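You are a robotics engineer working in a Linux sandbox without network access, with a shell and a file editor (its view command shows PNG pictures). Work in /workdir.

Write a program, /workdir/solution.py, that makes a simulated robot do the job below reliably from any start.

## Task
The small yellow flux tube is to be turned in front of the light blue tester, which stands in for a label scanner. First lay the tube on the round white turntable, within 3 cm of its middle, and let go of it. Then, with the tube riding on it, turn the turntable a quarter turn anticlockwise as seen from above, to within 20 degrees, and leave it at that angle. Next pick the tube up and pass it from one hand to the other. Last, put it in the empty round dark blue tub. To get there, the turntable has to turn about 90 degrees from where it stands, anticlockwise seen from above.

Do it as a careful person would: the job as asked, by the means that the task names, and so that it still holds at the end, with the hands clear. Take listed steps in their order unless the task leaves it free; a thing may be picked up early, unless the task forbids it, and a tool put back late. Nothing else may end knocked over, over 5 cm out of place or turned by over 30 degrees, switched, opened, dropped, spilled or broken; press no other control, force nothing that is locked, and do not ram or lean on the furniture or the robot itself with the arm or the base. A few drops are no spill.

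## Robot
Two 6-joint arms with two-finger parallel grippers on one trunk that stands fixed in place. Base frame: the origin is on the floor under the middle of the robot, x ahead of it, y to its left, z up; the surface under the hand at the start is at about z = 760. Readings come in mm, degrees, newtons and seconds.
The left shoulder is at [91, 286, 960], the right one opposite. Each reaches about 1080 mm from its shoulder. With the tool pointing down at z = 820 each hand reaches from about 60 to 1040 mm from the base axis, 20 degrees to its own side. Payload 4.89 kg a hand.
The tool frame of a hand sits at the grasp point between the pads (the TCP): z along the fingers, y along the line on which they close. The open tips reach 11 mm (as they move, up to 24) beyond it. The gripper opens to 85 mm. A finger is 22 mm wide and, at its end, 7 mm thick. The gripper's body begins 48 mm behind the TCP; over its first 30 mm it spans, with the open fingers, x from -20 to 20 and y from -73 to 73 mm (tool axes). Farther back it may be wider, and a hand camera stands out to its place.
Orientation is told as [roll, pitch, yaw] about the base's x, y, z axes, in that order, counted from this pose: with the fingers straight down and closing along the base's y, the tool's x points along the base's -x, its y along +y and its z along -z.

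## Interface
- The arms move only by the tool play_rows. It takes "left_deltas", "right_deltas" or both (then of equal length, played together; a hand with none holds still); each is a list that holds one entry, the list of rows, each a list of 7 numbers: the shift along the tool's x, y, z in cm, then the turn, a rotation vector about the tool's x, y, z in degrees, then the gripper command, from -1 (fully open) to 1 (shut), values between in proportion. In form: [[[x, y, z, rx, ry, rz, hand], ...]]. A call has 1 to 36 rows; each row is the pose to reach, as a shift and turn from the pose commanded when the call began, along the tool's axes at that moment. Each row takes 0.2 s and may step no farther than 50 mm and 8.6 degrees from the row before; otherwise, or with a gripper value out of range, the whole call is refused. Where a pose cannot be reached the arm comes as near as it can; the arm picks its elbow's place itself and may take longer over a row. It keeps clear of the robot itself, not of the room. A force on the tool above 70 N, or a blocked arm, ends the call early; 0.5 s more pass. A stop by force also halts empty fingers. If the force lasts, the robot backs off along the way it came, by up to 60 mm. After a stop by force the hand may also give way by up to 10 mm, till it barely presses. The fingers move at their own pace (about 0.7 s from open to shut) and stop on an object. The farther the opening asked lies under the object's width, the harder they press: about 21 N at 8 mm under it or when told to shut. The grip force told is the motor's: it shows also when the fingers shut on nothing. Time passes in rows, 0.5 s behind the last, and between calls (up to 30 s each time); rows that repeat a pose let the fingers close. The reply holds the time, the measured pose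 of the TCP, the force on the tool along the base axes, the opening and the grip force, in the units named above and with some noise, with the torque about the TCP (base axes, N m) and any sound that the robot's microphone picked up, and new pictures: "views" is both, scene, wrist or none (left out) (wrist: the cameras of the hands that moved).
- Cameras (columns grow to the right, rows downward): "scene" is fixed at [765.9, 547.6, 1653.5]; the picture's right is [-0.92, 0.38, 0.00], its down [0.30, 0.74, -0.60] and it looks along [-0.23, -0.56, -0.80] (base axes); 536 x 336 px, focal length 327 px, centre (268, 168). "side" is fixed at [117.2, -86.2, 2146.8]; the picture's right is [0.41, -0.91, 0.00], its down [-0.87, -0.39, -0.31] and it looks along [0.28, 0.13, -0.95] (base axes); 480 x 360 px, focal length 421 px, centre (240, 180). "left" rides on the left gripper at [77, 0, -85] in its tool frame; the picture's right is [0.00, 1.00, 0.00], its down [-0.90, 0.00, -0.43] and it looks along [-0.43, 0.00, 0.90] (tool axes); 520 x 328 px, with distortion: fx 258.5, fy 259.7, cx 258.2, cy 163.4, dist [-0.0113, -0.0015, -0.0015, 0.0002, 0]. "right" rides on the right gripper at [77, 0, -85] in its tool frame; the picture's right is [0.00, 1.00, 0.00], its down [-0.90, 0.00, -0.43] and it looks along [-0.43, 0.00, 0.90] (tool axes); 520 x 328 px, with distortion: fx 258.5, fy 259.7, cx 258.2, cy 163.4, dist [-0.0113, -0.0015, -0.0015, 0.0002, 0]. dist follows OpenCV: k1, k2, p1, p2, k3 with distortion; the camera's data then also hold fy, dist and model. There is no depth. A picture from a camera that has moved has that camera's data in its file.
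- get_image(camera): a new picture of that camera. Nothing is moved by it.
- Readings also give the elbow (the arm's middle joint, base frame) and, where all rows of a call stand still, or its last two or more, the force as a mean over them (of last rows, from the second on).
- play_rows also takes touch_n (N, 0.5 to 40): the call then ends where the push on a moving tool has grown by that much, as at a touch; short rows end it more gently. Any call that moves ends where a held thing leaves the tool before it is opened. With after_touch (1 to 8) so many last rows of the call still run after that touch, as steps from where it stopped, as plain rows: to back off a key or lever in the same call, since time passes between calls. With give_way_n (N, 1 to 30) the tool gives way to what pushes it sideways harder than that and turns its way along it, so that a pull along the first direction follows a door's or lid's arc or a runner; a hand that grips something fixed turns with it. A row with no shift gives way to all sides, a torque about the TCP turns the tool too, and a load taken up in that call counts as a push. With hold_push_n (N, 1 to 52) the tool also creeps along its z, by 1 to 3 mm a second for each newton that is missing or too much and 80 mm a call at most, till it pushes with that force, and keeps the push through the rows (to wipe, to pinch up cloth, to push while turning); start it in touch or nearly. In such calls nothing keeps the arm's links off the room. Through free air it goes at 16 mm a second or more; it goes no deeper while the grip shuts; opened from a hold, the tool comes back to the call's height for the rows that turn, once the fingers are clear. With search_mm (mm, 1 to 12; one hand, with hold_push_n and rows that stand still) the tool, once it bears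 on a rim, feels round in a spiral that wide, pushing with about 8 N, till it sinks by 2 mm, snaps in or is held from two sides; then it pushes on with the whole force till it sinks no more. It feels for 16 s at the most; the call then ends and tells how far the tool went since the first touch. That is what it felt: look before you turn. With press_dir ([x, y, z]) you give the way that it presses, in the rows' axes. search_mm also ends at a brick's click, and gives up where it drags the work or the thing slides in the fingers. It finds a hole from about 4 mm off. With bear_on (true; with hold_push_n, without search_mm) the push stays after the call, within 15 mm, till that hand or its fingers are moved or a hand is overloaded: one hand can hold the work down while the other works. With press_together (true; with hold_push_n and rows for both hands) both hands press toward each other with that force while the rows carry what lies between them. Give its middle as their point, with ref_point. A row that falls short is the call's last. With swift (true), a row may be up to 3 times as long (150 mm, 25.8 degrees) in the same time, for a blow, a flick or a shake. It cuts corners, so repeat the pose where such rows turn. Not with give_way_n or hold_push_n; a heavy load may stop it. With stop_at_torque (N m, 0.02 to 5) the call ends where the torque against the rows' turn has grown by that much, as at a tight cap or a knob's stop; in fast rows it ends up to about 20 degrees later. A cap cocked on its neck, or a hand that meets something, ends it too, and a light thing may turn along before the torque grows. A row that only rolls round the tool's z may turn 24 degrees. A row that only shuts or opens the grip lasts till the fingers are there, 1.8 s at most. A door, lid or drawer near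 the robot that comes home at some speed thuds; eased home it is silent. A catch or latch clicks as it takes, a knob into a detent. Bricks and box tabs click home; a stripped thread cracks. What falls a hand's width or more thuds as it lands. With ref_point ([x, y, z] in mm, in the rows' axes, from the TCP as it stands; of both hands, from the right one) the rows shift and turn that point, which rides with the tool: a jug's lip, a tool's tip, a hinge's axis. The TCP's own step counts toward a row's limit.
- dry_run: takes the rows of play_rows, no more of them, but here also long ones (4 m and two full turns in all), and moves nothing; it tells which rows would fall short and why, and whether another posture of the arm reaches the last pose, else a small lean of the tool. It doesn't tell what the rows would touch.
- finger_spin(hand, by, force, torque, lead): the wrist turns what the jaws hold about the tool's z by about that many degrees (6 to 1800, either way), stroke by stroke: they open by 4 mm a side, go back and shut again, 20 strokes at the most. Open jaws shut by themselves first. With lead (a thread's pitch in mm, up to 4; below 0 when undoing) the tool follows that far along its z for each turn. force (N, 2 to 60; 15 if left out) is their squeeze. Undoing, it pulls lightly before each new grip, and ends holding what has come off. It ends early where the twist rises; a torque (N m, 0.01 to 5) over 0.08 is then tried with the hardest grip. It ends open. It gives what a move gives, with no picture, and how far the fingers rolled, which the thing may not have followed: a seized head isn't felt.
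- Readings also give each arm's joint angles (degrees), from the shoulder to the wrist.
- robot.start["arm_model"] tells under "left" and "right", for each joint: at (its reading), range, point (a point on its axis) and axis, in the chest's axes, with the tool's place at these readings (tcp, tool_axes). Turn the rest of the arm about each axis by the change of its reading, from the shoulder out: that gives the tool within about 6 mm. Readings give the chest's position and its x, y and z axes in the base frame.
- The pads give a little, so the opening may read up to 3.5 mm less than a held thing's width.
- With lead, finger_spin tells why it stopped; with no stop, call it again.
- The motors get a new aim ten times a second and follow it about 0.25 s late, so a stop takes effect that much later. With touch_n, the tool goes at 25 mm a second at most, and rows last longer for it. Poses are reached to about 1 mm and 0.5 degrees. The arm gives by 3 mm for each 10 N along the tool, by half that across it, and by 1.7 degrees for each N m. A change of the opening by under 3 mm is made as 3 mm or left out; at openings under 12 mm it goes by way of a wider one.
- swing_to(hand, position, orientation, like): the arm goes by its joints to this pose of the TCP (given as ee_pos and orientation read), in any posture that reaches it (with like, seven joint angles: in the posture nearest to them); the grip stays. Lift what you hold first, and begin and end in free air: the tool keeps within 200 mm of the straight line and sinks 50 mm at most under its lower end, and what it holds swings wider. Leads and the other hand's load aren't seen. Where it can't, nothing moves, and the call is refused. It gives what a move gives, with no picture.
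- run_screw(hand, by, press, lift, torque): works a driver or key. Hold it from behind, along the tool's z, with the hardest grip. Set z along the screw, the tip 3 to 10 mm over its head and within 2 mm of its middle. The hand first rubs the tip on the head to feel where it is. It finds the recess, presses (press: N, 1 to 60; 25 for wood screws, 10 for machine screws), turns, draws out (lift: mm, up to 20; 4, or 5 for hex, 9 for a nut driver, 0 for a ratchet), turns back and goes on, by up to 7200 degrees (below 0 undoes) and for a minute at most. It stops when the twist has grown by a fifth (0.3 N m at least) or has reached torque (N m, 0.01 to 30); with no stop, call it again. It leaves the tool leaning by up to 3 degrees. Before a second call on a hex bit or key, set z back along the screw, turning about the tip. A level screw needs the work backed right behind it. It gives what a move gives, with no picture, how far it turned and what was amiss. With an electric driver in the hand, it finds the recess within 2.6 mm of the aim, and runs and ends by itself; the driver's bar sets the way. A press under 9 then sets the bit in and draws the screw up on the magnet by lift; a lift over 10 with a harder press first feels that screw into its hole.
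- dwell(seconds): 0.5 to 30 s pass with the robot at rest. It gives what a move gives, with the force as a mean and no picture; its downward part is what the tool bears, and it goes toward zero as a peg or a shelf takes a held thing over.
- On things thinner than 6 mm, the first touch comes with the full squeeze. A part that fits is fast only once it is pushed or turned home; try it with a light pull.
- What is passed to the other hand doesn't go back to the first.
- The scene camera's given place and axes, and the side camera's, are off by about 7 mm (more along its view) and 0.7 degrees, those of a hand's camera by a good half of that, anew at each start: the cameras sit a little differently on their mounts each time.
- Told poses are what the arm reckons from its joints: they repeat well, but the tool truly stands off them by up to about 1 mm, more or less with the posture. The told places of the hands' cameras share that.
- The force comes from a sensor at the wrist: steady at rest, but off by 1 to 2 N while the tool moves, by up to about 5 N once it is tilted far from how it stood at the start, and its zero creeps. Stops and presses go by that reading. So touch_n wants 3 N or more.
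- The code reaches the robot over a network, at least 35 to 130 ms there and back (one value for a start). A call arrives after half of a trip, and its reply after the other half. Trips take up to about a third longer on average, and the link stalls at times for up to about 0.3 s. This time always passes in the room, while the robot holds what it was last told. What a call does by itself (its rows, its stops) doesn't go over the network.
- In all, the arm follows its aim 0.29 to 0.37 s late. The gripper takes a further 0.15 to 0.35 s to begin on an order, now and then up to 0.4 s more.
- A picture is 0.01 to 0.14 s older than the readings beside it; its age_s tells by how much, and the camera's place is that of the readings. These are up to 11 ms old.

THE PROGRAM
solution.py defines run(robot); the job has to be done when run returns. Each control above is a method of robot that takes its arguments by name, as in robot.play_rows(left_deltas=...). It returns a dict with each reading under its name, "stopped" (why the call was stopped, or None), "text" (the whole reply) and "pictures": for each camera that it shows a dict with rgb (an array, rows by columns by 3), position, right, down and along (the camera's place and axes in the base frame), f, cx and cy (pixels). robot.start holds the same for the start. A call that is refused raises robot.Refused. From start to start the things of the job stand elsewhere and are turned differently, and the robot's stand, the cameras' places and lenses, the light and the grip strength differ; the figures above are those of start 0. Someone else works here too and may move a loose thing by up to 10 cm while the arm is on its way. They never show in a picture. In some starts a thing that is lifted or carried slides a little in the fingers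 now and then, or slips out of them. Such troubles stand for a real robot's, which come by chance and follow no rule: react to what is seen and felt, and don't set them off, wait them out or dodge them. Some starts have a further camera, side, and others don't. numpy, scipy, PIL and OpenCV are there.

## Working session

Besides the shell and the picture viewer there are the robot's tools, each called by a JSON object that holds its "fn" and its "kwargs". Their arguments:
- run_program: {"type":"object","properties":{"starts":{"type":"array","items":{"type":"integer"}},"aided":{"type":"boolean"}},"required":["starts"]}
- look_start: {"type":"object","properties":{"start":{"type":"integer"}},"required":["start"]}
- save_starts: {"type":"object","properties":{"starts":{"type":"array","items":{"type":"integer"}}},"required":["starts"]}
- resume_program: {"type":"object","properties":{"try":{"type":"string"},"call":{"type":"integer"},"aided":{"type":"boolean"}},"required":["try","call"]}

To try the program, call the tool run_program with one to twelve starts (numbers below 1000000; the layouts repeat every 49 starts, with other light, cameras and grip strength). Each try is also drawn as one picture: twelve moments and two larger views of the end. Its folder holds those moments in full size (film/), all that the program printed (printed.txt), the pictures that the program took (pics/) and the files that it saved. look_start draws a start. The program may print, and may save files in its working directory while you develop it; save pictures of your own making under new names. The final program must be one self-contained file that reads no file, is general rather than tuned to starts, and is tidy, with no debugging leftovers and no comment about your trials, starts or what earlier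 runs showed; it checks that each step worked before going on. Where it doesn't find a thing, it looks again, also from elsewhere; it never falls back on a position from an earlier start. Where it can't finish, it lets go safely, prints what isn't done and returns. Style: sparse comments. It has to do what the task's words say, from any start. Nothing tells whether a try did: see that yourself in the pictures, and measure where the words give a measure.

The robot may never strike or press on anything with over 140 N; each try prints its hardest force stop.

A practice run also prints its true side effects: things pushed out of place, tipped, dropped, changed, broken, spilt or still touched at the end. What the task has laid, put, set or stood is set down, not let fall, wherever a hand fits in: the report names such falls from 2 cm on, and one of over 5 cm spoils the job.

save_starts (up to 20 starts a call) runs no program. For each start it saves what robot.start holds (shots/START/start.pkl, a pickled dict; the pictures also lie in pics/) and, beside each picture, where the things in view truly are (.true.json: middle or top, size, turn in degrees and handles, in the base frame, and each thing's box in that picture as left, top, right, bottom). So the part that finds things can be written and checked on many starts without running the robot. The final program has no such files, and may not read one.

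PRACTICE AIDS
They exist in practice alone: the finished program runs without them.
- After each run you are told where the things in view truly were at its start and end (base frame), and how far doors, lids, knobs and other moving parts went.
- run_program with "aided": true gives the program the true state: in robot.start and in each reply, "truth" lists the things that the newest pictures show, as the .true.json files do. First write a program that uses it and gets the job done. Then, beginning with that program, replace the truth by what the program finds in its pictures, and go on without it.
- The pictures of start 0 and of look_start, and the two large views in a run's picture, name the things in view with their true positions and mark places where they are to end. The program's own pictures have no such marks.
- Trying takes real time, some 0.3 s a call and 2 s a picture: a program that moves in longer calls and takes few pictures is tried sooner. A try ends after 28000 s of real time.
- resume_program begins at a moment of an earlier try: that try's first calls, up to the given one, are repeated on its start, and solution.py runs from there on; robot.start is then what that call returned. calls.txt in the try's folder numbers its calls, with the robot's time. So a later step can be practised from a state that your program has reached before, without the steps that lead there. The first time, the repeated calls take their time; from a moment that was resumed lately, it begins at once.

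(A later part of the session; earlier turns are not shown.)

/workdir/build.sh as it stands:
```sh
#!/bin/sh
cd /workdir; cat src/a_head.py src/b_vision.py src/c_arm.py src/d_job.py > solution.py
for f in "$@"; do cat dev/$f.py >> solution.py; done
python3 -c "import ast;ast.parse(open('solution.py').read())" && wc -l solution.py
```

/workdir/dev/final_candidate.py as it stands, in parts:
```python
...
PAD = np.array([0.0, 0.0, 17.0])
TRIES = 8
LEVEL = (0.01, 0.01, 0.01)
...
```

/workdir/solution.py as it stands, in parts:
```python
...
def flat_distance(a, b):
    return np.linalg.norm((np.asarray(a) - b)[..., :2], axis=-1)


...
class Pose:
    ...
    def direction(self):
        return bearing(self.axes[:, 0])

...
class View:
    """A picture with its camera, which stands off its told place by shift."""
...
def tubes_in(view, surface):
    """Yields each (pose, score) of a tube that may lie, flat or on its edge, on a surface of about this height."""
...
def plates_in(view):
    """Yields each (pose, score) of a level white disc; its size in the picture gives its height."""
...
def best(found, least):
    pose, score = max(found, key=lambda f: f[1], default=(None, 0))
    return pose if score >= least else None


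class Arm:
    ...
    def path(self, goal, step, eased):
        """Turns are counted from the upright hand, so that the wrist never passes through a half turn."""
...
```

View /workdir/dev/v.png

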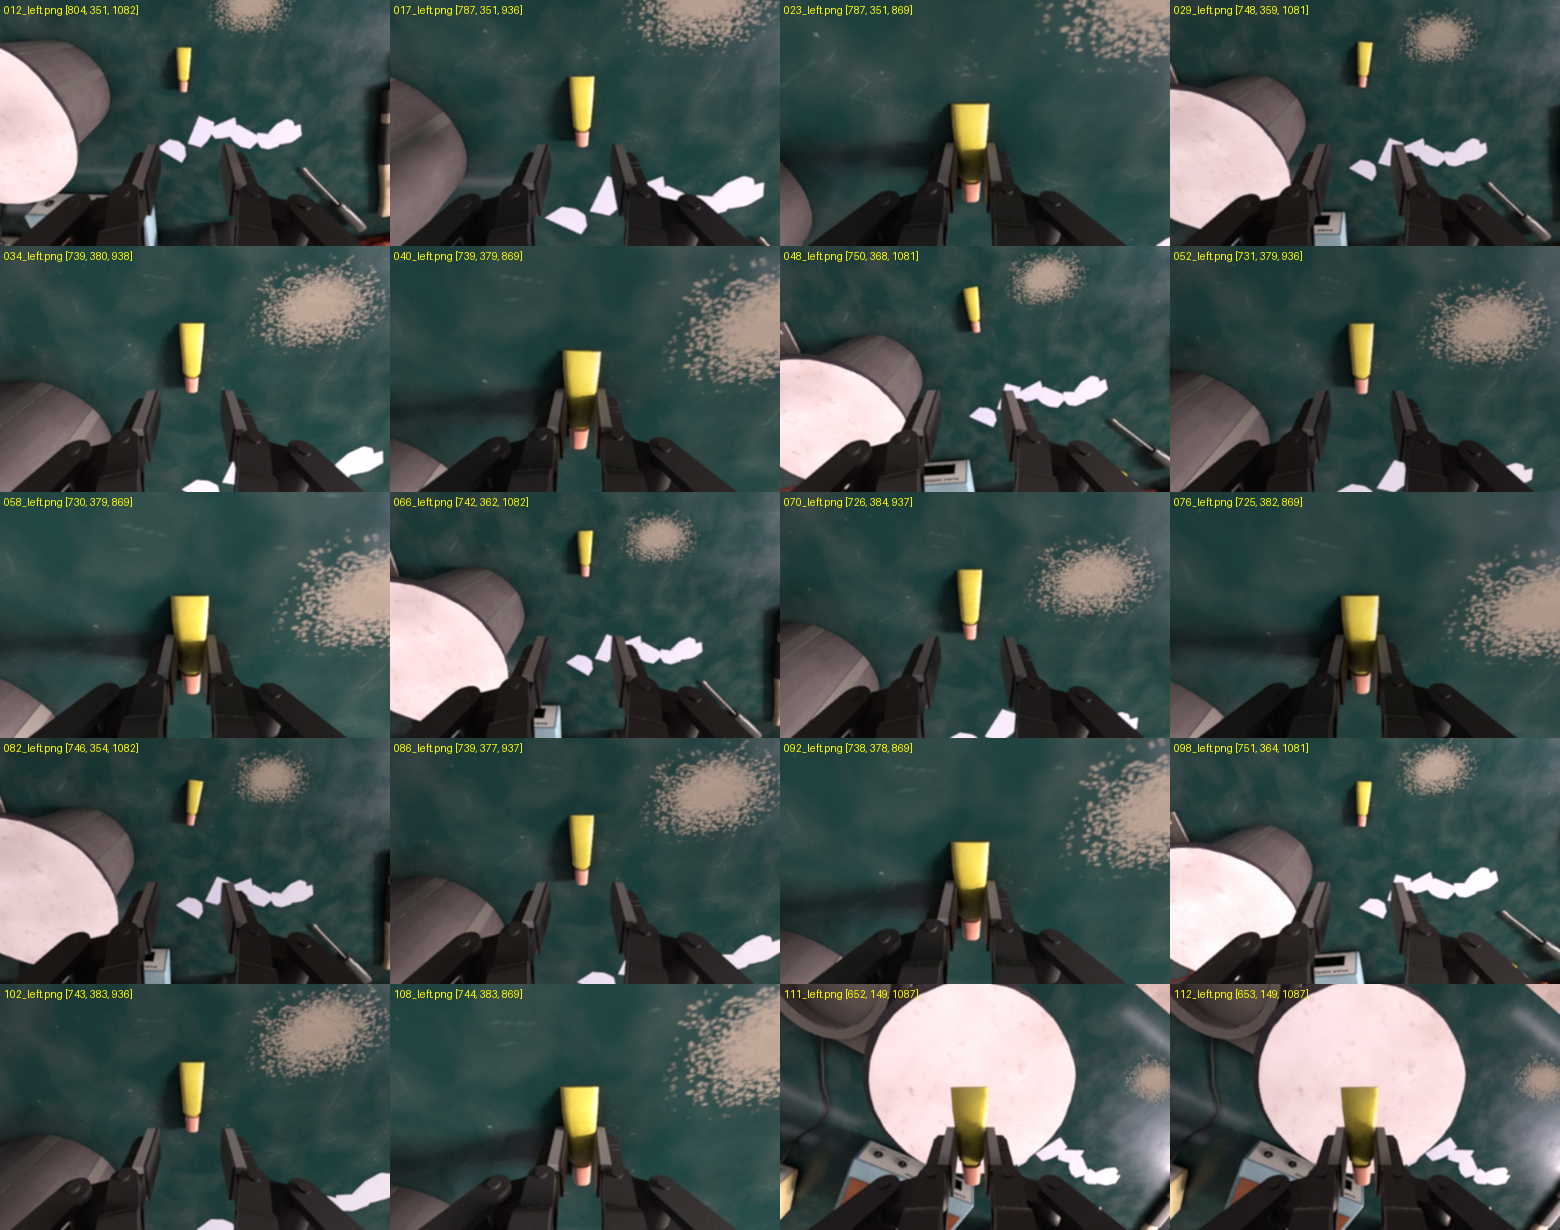

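```bash
cd /workdir && for f in runs/*/printed.txt; do grep -q "INJECTED\|drops done\|_drops" $f && continue; grep -q "^Done\|^Not done" $f || continue; echo "$(grep -c 'slipped out of the left' $f) $(grep -c 'slipped out of the right' $f) $(grep -c 'missed the tube' $f)"; done | sort | uniq -c
```

```text
     90 0 0 0
      8 0 0 1
      8 1 0 0
      2 1 0 1
      6 2 0 0
      1 2 0 1
      1 5 0 0
```

```bash
cd /workdir && sed -i 's/^TRIES = 8$/TRIES = 12/' src/a_head.py && ./build.sh && grep -n "^TRIES" solution.py && md5sum solution.py && cp solution.py dev/final_candidate.py
```

```text
834 solution.py
19:TRIES = 12
da25c7dc6402d2c8346b71cbe560087e  solution.py
```

{"fn": "run_program", "kwargs": {"starts": [3026,3027,3028,3029,3030,3031,3032,3033,3034,3035,3036,3037]}}

```text
start 3026: the program ran to its end; ended at 182 s after 85 calls; force stops 0; side effects: none; picture: runs/039_start3026/film.png
truly, at the start (base frame, mm): yellow flux tube middle [842.0, 251.0, 767.0], turned -45.0 degrees; turntable plate top [792.0, 57.0, 912.0], turned -135.0 degrees; turntable middle [792.0, 57.0, 906.0], turned to 0.0 degrees (shut 0.0, open 360.0); dark blue tub middle [422.0, -85.0, 803.0], turned -148.0 degrees; red test probe middle [503.0, -290.0, 769.0], turned 135.0 degrees; turntable base middle [792.0, 57.0, 895.0], turned -135.0 degrees; unwound stator core middle [792.0, 57.0, 825.0], turned -135.0 degrees; earth lead middle [800.0, -252.0, 766.0]; probe lead middle [683.0, -409.0, 764.0]
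truly, at the end (base frame, mm): yellow flux tube middle [421.0, -77.0, 769.0], turned -180.0 degrees; turntable plate top [792.0, 57.0, 912.0], turned -48.0 degrees; turntable middle [792.0, 57.0, 906.0], turned to 86.8 degrees (shut 0.0, open 360.0); dark blue tub middle [423.0, -86.0, 803.0], turned -148.0 degrees; red test probe middle [503.0, -290.0, 769.0], turned 135.0 degrees; probe lead middle [683.0, -409.0, 764.0]
truly, parts that move: turntable turns from 0 (shut) to 360 (open) degrees: 0 at the start, 0 to 86.8 on the way, 86.8 at the end; coil tester power key slides from 0 (shut) to 2 (open) mm: -0 at the start, -0 to -0 on the way, -0 at the end; coil tester test key slides from 0 (shut) to 2 (open) mm: -0 at the start, -0 to -0 on the way, -0 at the end
Trying again: the tube slipped out of the left hand.
Done: the turntable was turned by 87 degrees and the tube is in the tub.

start 3027: the program ran to its end; ended at 185 s after 83 calls; force stops 0; side effects: none; picture: runs/039_start3027/film.png
truly, at the start (base frame, mm): yellow flux tube middle [721.0, 379.0, 767.0], turned -45.0 degrees; turntable plate top [721.0, 127.0, 912.0], turned -135.0 degrees; turntable middle [721.0, 127.0, 906.0], turned to 0.0 degrees (shut 0.0, open 360.0); dark blue tub middle [306.0, -62.0, 803.0], turned 51.0 degrees; unwound stator core middle [721.0, 127.0, 825.0], turned -135.0 degrees; earth lead middle [729.0, -182.0, 766.0]; coil tester test key middle [836.0, -83.0, 796.0], slid to -0.0 (shut 0.0, open 2.0); red test probe middle [432.0, -219.0, 769.0], turned 135.0 degrees; coil tester power key middle [869.0, -49.0, 796.0], slid to -0.0 (shut 0.0, open 2.0)
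truly, at the end (base frame, mm): yellow flux tube middle [302.0, -44.0, 770.0], turned -167.0 degrees; turntable plate top [721.0, 127.0, 912.0], turned -50.0 degrees; turntable middle [721.0, 127.0, 906.0], turned to 85.2 degrees (shut 0.0, open 360.0); dark blue tub middle [307.0, -62.0, 803.0], turned 51.0 degrees; red test probe middle [432.0, -219.0, 769.0], turned 135.0 degrees; probe lead middle [612.0, -339.0, 764.0]; test voltage dial middle [721.0, -403.0, 820.0], turned to 0.0 degrees (shut 0.0, open 100.0); turntable base middle [721.0, 127.0, 895.0], turned -135.0 degrees; high voltage key middle [767.0, -371.0, 797.0], slid to -0.0 (shut 0.0, open 2.0); unwound stator core middle [721.0, 127.0, 825.0], turned -135.0 degrees; insulation tester power key middle [795.0, -343.0, 797.0], slid to -0.0 (shut 0.0, open 2.0); earth lead middle [729.0, -182.0, 766.0]
truly, parts that move: turntable turns from 0 (shut) to 360 (open) degrees: 0 at the start, -0.1 to 85.2 on the way, 85.2 at the end; coil tester test key slides from 0 (shut) to 2 (open) mm: -0 at the start, -0 to -0 on the way, -0 at the end; coil tester power key slides from 0 (shut) to 2 (open) mm: -0 at the start, -0 to -0 on the way, -0 at the end; test voltage dial turns from 0 (shut) to 100 (open) degrees: 0 at the start, 0 to 0 on the way, 0 at the end; high voltage key slides from 0 (shut) to 2 (open) mm: -0 at the start, -0 to -0 on the way, -0 at the end; insulation tester power key slides from 0 (shut) to 2 (open) mm: -0 at the start, -0 to -0 on the way, -0 at the end
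Trying again: the left hand missed the tube.
Done: the turntable was turned by 85 degrees and the tube is in the tub.

start 3028: the program ran to its end; ended at 138 s after 70 calls; force stops 0; side effects: none; picture: runs/039_start3028/film.png
truly, at the start (base frame, mm): yellow flux tube middle [778.0, 327.0, 767.0], turned -45.0 degrees; turntable plate top [757.0, 92.0, 912.0], turned -135.0 degrees; turntable middle [757.0, 92.0, 906.0], turned to 0.0 degrees (shut 0.0, open 360.0); dark blue tub middle [374.0, -132.0, 803.0], turned -96.0 degrees; red test probe middle [467.0, -254.0, 769.0], turned 135.0 degrees; earth lead middle [764.0, -217.0, 766.0]; unwound stator core middle [757.0, 92.0, 825.0], turned -135.0 degrees; probe lead middle [648.0, -374.0, 764.0]; coil tester test key middle [871.0, -118.0, 796.0], slid to -0.0 (shut 0.0, open 2.0)
truly, at the end (base frame, mm): yellow flux tube middle [373.0, -126.0, 769.0], turned -164.0 degrees; turntable plate top [757.0, 92.0, 912.0], turned -46.0 degrees; turntable middle [757.0, 92.0, 906.0], turned to 89.0 degrees (shut 0.0, open 360.0); dark blue tub middle [374.0, -132.0, 803.0], turned -97.0 degrees; red test probe middle [467.0, -254.0, 769.0], turned 135.0 degrees; probe lead middle [648.0, -374.0, 764.0]; test voltage dial middle [757.0, -438.0, 820.0], turned to 0.0 degrees (shut 0.0, open 100.0); turntable base middle [757.0, 92.0, 895.0], turned -135.0 degrees
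truly, parts that move: turntable turns from 0 (shut) to 360 (open) degrees: 0 at the start, -0.3 to 89 on the way, 89 at the end; coil tester test key slides from 0 (shut) to 2 (open) mm: -0 at the start, -0 to -0 on the way, -0 at the end; test voltage dial turns from 0 (shut) to 100 (open) degrees: 0 at the start, 0 to 0 on the way, 0 at the end; coil tester power key slides from 0 (shut) to 2 (open) mm: -0 at the start, -0 to -0 on the way, -0 at the end
Done: the turntable was turned by 88 degrees and the tube is in the tub.

start 3029: the program ran to its end; ended at 146 s after 71 calls; force stops 0; side effects: none; picture: runs/039_start3029/film.png
truly, at the start (base frame, mm): yellow flux tube middle [879.0, 254.0, 767.0], turned -45.0 degrees; turntable plate top [757.0, 92.0, 912.0], turned -135.0 degrees; turntable middle [757.0, 92.0, 906.0], turned to 0.0 degrees (shut 0.0, open 360.0); dark blue tub middle [465.0, -135.0, 803.0], turned -33.0 degrees; red test probe middle [467.0, -254.0, 769.0], turned 135.0 degrees; earth lead middle [764.0, -217.0, 766.0]; probe lead middle [648.0, -374.0, 764.0]; unwound stator core middle [757.0, 92.0, 825.0], turned -135.0 degrees; coil tester test key middle [871.0, -119.0, 796.0], slid to -0.0 (shut 0.0, open 2.0); test voltage dial middle [757.0, -439.0, 820.0], turned to 0.0 degrees (shut 0.0, open 100.0)
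truly, at the end (base frame, mm): yellow flux tube middle [468.0, -121.0, 771.0], turned 166.0 degrees; turntable plate top [757.0, 92.0, 912.0], turned -46.0 degrees; turntable middle [757.0, 92.0, 906.0], turned to 88.8 degrees (shut 0.0, open 360.0); dark blue tub middle [465.0, -135.0, 803.0], turned -32.0 degrees; red test probe middle [467.0, -254.0, 769.0], turned 135.0 degrees; probe lead middle [648.0, -374.0, 764.0]; test voltage dial middle [757.0, -439.0, 820.0], turned to 0.0 degrees (shut 0.0, open 100.0); turntable base middle [757.0, 92.0, 895.0], turned -135.0 degrees
truly, parts that move: turntable turns from 0 (shut) to 360 (open) degrees: 0 at the start, -0.1 to 88.8 on the way, 88.8 at the end; coil tester test key slides from 0 (shut) to 2 (open) mm: -0 at the start, -0 to -0 on the way, -0 at the end; test voltage dial turns from 0 (shut) to 100 (open) degrees: 0 at the start, 0 to 0 on the way, 0 at the end; coil tester power key slides from 0 (shut) to 2 (open) mm: -0 at the start, -0 to -0 on the way, -0 at the end; high voltage key slides from 0 (shut) to 2 (open) mm: -0 at the start, -0 to -0 on the way, -0 at the end; insulation tester power key slides from 0 (shut) to 2 (open) mm: -0 at the start, -0 to -0 on the way, -0 at the end
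Done: the turntable was turned by 88 degrees and the tube is in the tub.

start 3030: the program ran to its end; ended at 145 s after 71 calls; force stops 0; side effects: none; picture: runs/039_start3030/film.png
truly, at the start (base frame, mm): yellow flux tube middle [809.0, 334.0, 767.0], turned -45.0 degrees; turntable plate top [757.0, 163.0, 912.0], turned -135.0 degrees; turntable middle [757.0, 163.0, 906.0], turned to 0.0 degrees (shut 0.0, open 360.0); dark blue tub middle [404.0, -20.0, 803.0], turned 105.0 degrees; unwound stator core middle [757.0, 163.0, 825.0], turned -135.0 degrees; red test probe middle [467.0, -184.0, 769.0], turned 135.0 degrees
truly, at the end (base frame, mm): yellow flux tube middle [400.0, -10.0, 769.0], turned 178.0 degrees; turntable plate top [757.0, 163.0, 912.0], turned -50.0 degrees; turntable middle [757.0, 163.0, 906.0], turned to 85.5 degrees (shut 0.0, open 360.0); dark blue tub middle [405.0, -20.0, 803.0], turned 105.0 degrees; red test probe middle [467.0, -184.0, 769.0], turned 135.0 degrees; probe lead middle [648.0, -304.0, 764.0]; turntable base middle [757.0, 163.0, 895.0], turned -135.0 degrees; test voltage dial middle [757.0, -368.0, 820.0], turned to 0.0 degrees (shut 0.0, open 100.0); unwound stator core middle [757.0, 163.0, 825.0], turned -135.0 degrees; high voltage key middle [802.0, -336.0, 797.0], slid to -0.0 (shut 0.0, open 2.0)
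truly, parts that move: turntable turns from 0 (shut) to 360 (open) degrees: 0 at the start, -0.2 to 85.5 on the way, 85.5 at the end; test voltage dial turns from 0 (shut) to 100 (open) degrees: 0 at the start, 0 to 0 on the way, 0 at the end; coil tester power key slides from 0 (shut) to 2 (open) mm: -0 at the start, -0 to -0 on the way, -0 at the end; coil tester test key slides from 0 (shut) to 2 (open) mm: -0 at the start, -0 to -0 on the way, -0 at the end; high voltage key slides from 0 (shut) to 2 (open) mm: -0 at the start, -0 to -0 on the way, -0 at the end
Done: the turntable was turned by 85 degrees and the tube is in the tub.

start 3031: the program ran to its end; ended at 147 s after 70 calls; force stops 0; side effects: none; picture: runs/039_start3031/film.png
truly, at the start (base frame, mm): yellow flux tube middle [853.0, 335.0, 767.0], turned -45.0 degrees; turntable plate top [757.0, 163.0, 912.0], turned -135.0 degrees; turntable middle [757.0, 163.0, 906.0], turned to 0.0 degrees (shut 0.0, open 360.0); dark blue tub middle [362.0, 8.0, 803.0], turned 40.0 degrees; red test probe middle [467.0, -184.0, 769.0], turned 135.0 degrees; turntable base middle [757.0, 163.0, 895.0], turned -135.0 degrees
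truly, at the end (base frame, mm): yellow flux tube middle [361.0, 22.0, 769.0], turned -179.0 degrees; turntable plate top [757.0, 163.0, 912.0], turned -49.0 degrees; turntable middle [757.0, 163.0, 906.0], turned to 86.1 degrees (shut 0.0, open 360.0); dark blue tub middle [362.0, 8.0, 803.0], turned 40.0 degrees; red test probe middle [467.0, -184.0, 769.0], turned 135.0 degrees; probe lead middle [648.0, -304.0, 764.0]; turntable base middle [757.0, 163.0, 895.0], turned -135.0 degrees; test voltage dial middle [757.0, -368.0, 820.0], turned to 0.0 degrees (shut 0.0, open 100.0); unwound stator core middle [757.0, 163.0, 825.0], turned -135.0 degrees; high voltage key middle [802.0, -336.0, 797.0], slid to -0.0 (shut 0.0, open 2.0)
truly, parts that move: turntable turns from 0 (shut) to 360 (open) degrees: 0 at the start, -0.1 to 86.1 on the way, 86.1 at the end; test voltage dial turns from 0 (shut) to 100 (open) degrees: 0 at the start, 0 to 0 on the way, 0 at the end; coil tester power key slides from 0 (shut) to 2 (open) mm: -0 at the start, -0 to -0 on the way, -0 at the end; coil tester test key slides from 0 (shut) to 2 (open) mm: -0 at the start, -0 to -0 on the way, -0 at the end; high voltage key slides from 0 (shut) to 2 (open) mm: -0 at the start, -0 to -0 on the way, -0 at the end
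Done: the turntable was turned by 86 degrees and the tube is in the tub.

start 3032: the program ran to its end; ended at 144 s after 70 calls; force stops 0; side effects: none; picture: runs/039_start3032/film.png
truly, at the start (base frame, mm): yellow flux tube middle [784.0, 380.0, 767.0], turned -45.0 degrees; turntable plate top [792.0, 127.0, 912.0], turned -135.0 degrees; turntable middle [792.0, 127.0, 906.0], turned to 0.0 degrees (shut 0.0, open 360.0); dark blue tub middle [401.0, -39.0, 803.0], turned -8.0 degrees; unwound stator core middle [792.0, 127.0, 825.0], turned -135.0 degrees; red test probe middle [503.0, -219.0, 769.0], turned 135.0 degrees; earth lead middle [800.0, -182.0, 766.0]
truly, at the end (base frame, mm): yellow flux tube middle [403.0, -28.0, 773.0], turned 153.0 degrees; turntable plate top [792.0, 127.0, 912.0], turned -49.0 degrees; turntable middle [792.0, 127.0, 906.0], turned to 86.0 degrees (shut 0.0, open 360.0); dark blue tub middle [401.0, -39.0, 803.0], turned -7.0 degrees; red test probe middle [503.0, -219.0, 769.0], turned 135.0 degrees; probe lead middle [683.0, -339.0, 764.0]; test voltage dial middle [792.0, -403.0, 820.0], turned to 0.0 degrees (shut 0.0, open 100.0); turntable base middle [792.0, 127.0, 895.0], turned -135.0 degrees
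truly, parts that move: turntable turns from 0 (shut) to 360 (open) degrees: 0 at the start, -0.1 to 86 on the way, 86 at the end; test voltage dial turns from 0 (shut) to 100 (open) degrees: 0 at the start, 0 to 0 on the way, 0 at the end; coil tester power key slides from 0 (shut) to 2 (open) mm: -0 at the start, -0 to -0 on the way, -0 at the end; coil tester test key slides from 0 (shut) to 2 (open) mm: -0 at the start, -0 to -0 on the way, -0 at the end
Done: the turntable was turned by 87 degrees and the tube is in the tub.

start 3033: the program ran to its end; ended at 149 s after 71 calls; force stops 0; side effects: none; picture: runs/039_start3033/film.png
truly, at the start (base frame, mm): yellow flux tube middle [824.0, 296.0, 767.0], turned -45.0 degrees; turntable plate top [757.0, 92.0, 912.0], turned -135.0 degrees; turntable middle [757.0, 92.0, 906.0], turned to 0.0 degrees (shut 0.0, open 360.0); dark blue tub middle [395.0, -30.0, 803.0], turned 31.0 degrees; red test probe middle [467.0, -254.0, 769.0], turned 135.0 degrees; unwound stator core middle [757.0, 92.0, 825.0], turned -135.0 degrees; earth lead middle [764.0, -217.0, 766.0]; probe lead middle [648.0, -374.0, 764.0]
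truly, at the end (base frame, mm): yellow flux tube middle [392.0, -19.0, 769.0], turned -176.0 degrees; turntable plate top [757.0, 92.0, 912.0], turned -45.0 degrees; turntable middle [757.0, 92.0, 906.0], turned to 89.9 degrees (shut 0.0, open 360.0); dark blue tub middle [396.0, -30.0, 803.0], turned 31.0 degrees; red test probe middle [467.0, -254.0, 769.0], turned 135.0 degrees; probe lead middle [648.0, -374.0, 764.0]; turntable base middle [757.0, 92.0, 895.0], turned -135.0 degrees
truly, parts that move: turntable turns from 0 (shut) to 360 (open) degrees: 0 at the start, -0.2 to 89.9 on the way, 89.9 at the end; test voltage dial turns from 0 (shut) to 100 (open) degrees: 0 at the start, 0 to 0 on the way, 0 at the end; coil tester power key slides from 0 (shut) to 2 (open) mm: -0 at the start, -0 to -0 on the way, -0 at the end; coil tester test key slides from 0 (shut) to 2 (open) mm: -0 at the start, -0 to -0 on the way, -0 at the end
Done: the turntable was turned by 90 degrees and the tube is in the tub.

start 3034: the program ran to its end; ended at 145 s after 70 calls; force stops 0; side effects: none; picture: runs/039_start3034/film.png
truly, at the start (base frame, mm): yellow flux tube middle [902.0, 277.0, 767.0], turned -45.0 degrees; turntable plate top [757.0, 92.0, 912.0], turned -135.0 degrees; turntable middle [757.0, 92.0, 906.0], turned to 0.0 degrees (shut 0.0, open 360.0); dark blue tub middle [367.0, -66.0, 803.0], turned -109.0 degrees; red test probe middle [467.0, -254.0, 769.0], turned 135.0 degrees; unwound stator core middle [757.0, 92.0, 825.0], turned -135.0 degrees
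truly, at the end (base frame, mm): yellow flux tube middle [365.0, -54.0, 769.0], turned -179.0 degrees; turntable plate top [757.0, 92.0, 912.0], turned -47.0 degrees; turntable middle [757.0, 92.0, 906.0], turned to 88.1 degrees (shut 0.0, open 360.0); dark blue tub middle [367.0, -66.0, 803.0], turned -109.0 degrees; red test probe middle [467.0, -254.0, 769.0], turned 135.0 degrees; probe lead middle [648.0, -374.0, 764.0]; test voltage dial middle [757.0, -439.0, 820.0], turned to 0.0 degrees (shut 0.0, open 100.0); turntable base middle [757.0, 92.0, 895.0], turned -135.0 degrees
truly, parts that move: turntable turns from 0 (shut) to 360 (open) degrees: 0 at the start, -0.2 to 88.1 on the way, 88.1 at the end; test voltage dial turns from 0 (shut) to 100 (open) degrees: 0 at the start, 0 to 0 on the way, 0 at the end; coil tester power key slides from 0 (shut) to 2 (open) mm: -0 at the start, -0 to -0 on the way, -0 at the end; coil tester test key slides from 0 (shut) to 2 (open) mm: -0 at the start, -0 to -0 on the way, -0 at the end
Done: the turntable was turned by 88 degrees and the tube is in the tub.

start 3035: the program ran to its end; ended at 151 s after 70 calls; force stops 0; side effects: none; picture: runs/039_start3035/film.png
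truly, at the start (base frame, mm): yellow flux tube middle [926.0, 236.0, 767.0], turned -45.0 degrees; turntable plate top [792.0, 57.0, 912.0], turned -135.0 degrees; turntable middle [792.0, 57.0, 906.0], turned to 0.0 degrees (shut 0.0, open 360.0); dark blue tub middle [396.0, -95.0, 803.0], turned -120.0 degrees; red test probe middle [503.0, -290.0, 769.0], turned 135.0 degrees; unwound stator core middle [792.0, 57.0, 825.0], turned -135.0 degrees
truly, at the end (base frame, mm): yellow flux tube middle [393.0, -87.0, 769.0], turned -175.0 degrees; turntable plate top [792.0, 57.0, 912.0], turned -49.0 degrees; turntable middle [792.0, 57.0, 906.0], turned to 85.5 degrees (shut 0.0, open 360.0); dark blue tub middle [397.0, -95.0, 803.0], turned -120.0 degrees; red test probe middle [503.0, -290.0, 769.0], turned 135.0 degrees; probe lead middle [683.0, -410.0, 764.0]
truly, parts that move: turntable turns from 0 (shut) to 360 (open) degrees: 0 at the start, 0 to 85.5 on the way, 85.5 at the end; coil tester power key slides from 0 (shut) to 2 (open) mm: -0 at the start, -0 to -0 on the way, -0 at the end; coil tester test key slides from 0 (shut) to 2 (open) mm: -0 at the start, -0 to -0 on the way, -0 at the end
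Done: the turntable was turned by 85 degrees and the tube is in the tub.

start 3036: the program ran to its end; ended at 142 s after 70 calls; force stops 0; side effects: none; picture: runs/039_start3036/film.png
truly, at the start (base frame, mm): yellow flux tube middle [870.0, 269.0, 767.0], turned -45.0 degrees; turntable plate top [792.0, 57.0, 912.0], turned -135.0 degrees; turntable middle [792.0, 57.0, 906.0], turned to 0.0 degrees (shut 0.0, open 360.0); dark blue tub middle [399.0, -158.0, 803.0], turned 179.0 degrees; red test probe middle [503.0, -290.0, 769.0], turned 135.0 degrees
truly, at the end (base frame, mm): yellow flux tube middle [400.0, -143.0, 769.0], turned 168.0 degrees; turntable plate top [792.0, 57.0, 912.0], turned -46.0 degrees; turntable middle [792.0, 57.0, 906.0], turned to 88.9 degrees (shut 0.0, open 360.0); dark blue tub middle [399.0, -158.0, 803.0], turned 179.0 degrees; red test probe middle [503.0, -290.0, 769.0], turned 135.0 degrees; probe lead middle [683.0, -410.0, 764.0]
truly, parts that move: turntable turns from 0 (shut) to 360 (open) degrees: 0 at the start, -0.2 to 88.9 on the way, 88.9 at the end; coil tester power key slides from 0 (shut) to 2 (open) mm: -0 at the start, -0 to -0 on the way, -0 at the end; coil tester test key slides from 0 (shut) to 2 (open) mm: -0 at the start, -0 to -0 on the way, -0 at the end
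Done: the turntable was turned by 89 degrees and the tube is in the tub.

start 3037: the program ran to its end; ended at 152 s after 70 calls; force stops 0; side effects: none; picture: runs/039_start3037/film.png
truly, at the start (base frame, mm): yellow flux tube middle [930.0, 318.0, 767.0], turned -45.0 degrees; turntable plate top [792.0, 127.0, 912.0], turned -135.0 degrees; turntable middle [792.0, 127.0, 906.0], turned to 0.0 degrees (shut 0.0, open 360.0); dark blue tub middle [485.0, -95.0, 803.0], turned 48.0 degrees; turntable base middle [792.0, 127.0, 895.0], turned -135.0 degrees; red test probe middle [503.0, -219.0, 769.0], turned 135.0 degrees; unwound stator core middle [792.0, 127.0, 825.0], turned -135.0 degrees
truly, at the end (base frame, mm): yellow flux tube middle [482.0, -83.0, 769.0], turned -165.0 degrees; turntable plate top [792.0, 127.0, 912.0], turned -45.0 degrees; turntable middle [792.0, 127.0, 906.0], turned to 90.2 degrees (shut 0.0, open 360.0); dark blue tub middle [486.0, -95.0, 803.0], turned 48.0 degrees; red test probe middle [503.0, -219.0, 769.0], turned 135.0 degrees; probe lead middle [683.0, -339.0, 764.0]; test voltage dial middle [792.0, -403.0, 820.0], turned to 0.0 degrees (shut 0.0, open 100.0); turntable base middle [792.0, 127.0, 895.0], turned -135.0 degrees
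truly, parts that move: turntable turns from 0 (shut) to 360 (open) degrees: 0 at the start, -0.1 to 90.2 on the way, 90.2 at the end; test voltage dial turns from 0 (shut) to 100 (open) degrees: 0 at the start, 0 to 0 on the way, 0 at the end; coil tester power key slides from 0 (shut) to 2 (open) mm: -0 at the start, -0 to -0 on the way, -0 at the end; coil tester test key slides from 0 (shut) to 2 (open) mm: -0 at the start, -0 to -0 on the way, -0 at the end; high voltage key slides from 0 (shut) to 2 (open) mm: -0 at the start, -0 to -0 on the way, -0 at the end
Done: the turntable was turned by 90 degrees and the tube is in the tub.
```

```bash
cd /workdir && cat > dev/t_meas.py <<'E'
import sys, json, glob, numpy as np
from PIL import Image
sys.path.insert(0,'.')
import solution as S
from multiprocessing import Pool
def load(f):
    p=json.load(open(f[:-4]+'.json')); p['rgb']=np.array(Image.open(f).convert('RGB')); return S.View(p)
def one(d):
    out=[]
    for f in sorted(glob.glob(d+'/pics/*_left.png'))[4:]:
        v=load(f)
        if not 1070<v.eye[2]<1100: continue
        p=S.best(S.plates_in(v),0.45)
        t=p and S.best(S.tubes_in(v,p.place[2]),0.7)
        if t and abs(t.place[2]-p.place[2]-7)<10 and S.flat_distance(t.place,p.place)<100:
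            out.append(f"{S.flat_distance(t.place,p.place):.1f}mm/{t.direction():.0f}deg")
    return d.split('/')[1]+' '+' '.join(out[:2])
with Pool(2) as p: print('\n'.join(p.map(one,sorted(glob.glob('runs/039_*')))))
E
python3 dev/t_meas.py; md5sum solution.py runs/039_start3026/solution.py
```

```text
039_start3026 0.5mm/-15deg 1.1mm/72deg
039_start3027 1.7mm/-15deg 2.1mm/71deg
039_start3028 0.9mm/-15deg 1.4mm/73deg
039_start3029 0.6mm/-16deg 0.9mm/73deg
039_start3030 1.5mm/-16deg 0.9mm/69deg
039_start3031 0.8mm/-16deg 1.2mm/70deg
039_start3032 1.8mm/-18deg 1.3mm/69deg
039_start3033 0.7mm/-15deg 0.6mm/75deg
039_start3034 1.1mm/-16deg 1.4mm/72deg
039_start3035 0.7mm/-16deg 0.7mm/70deg
039_start3036 4.4mm/-15deg 3.8mm/74deg
039_start3037 1.9mm/-15deg 1.8mm/75deg
da25c7dc6402d2c8346b71cbe560087e  solution.py
da25c7dc6402d2c8346b71cbe560087e  runs/039_start3026/solution.py
```

View /workdir/runs/039_start3037/film.png

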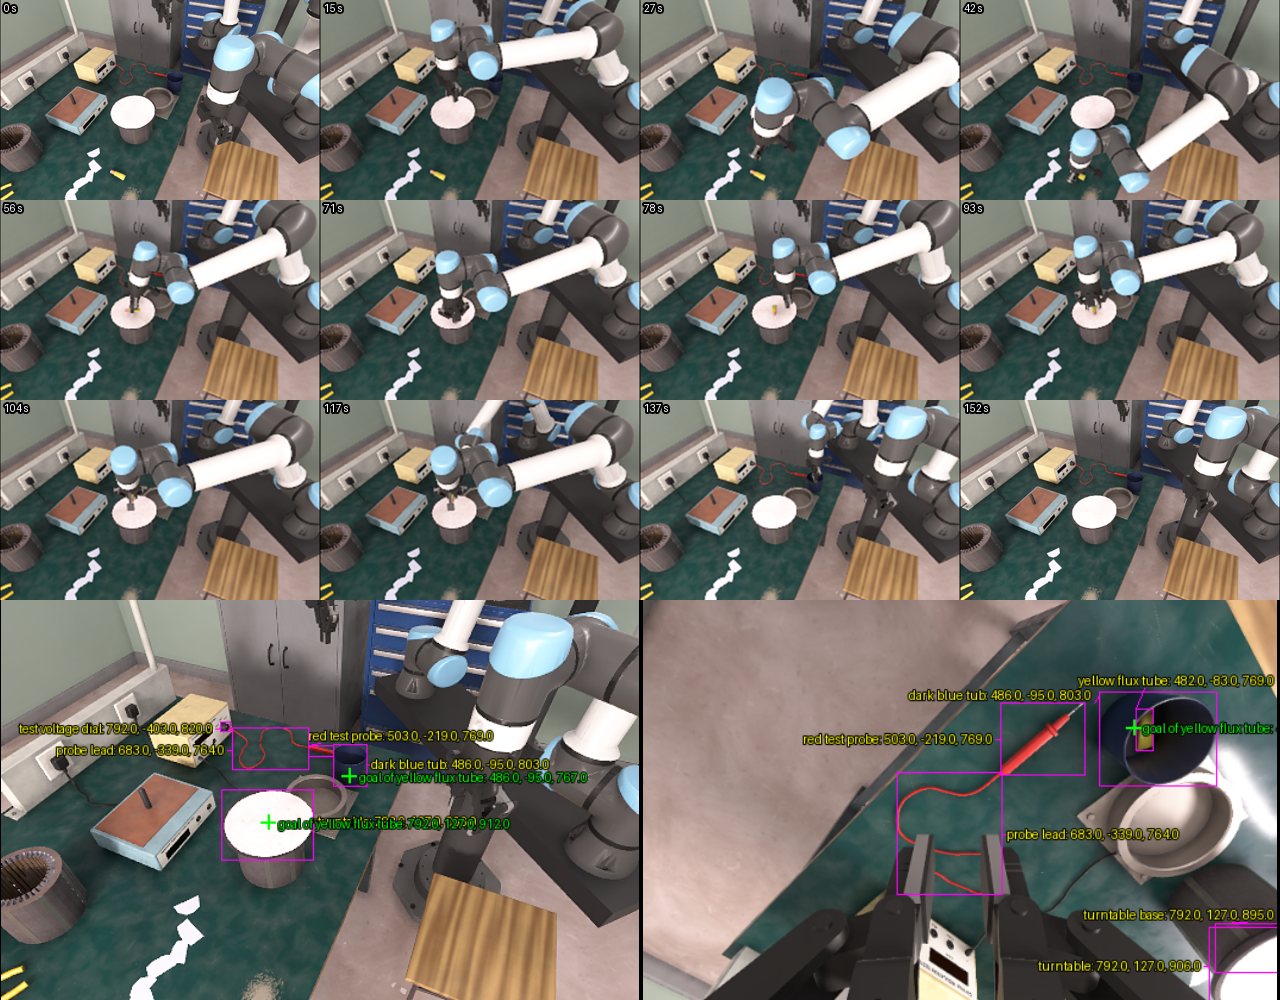

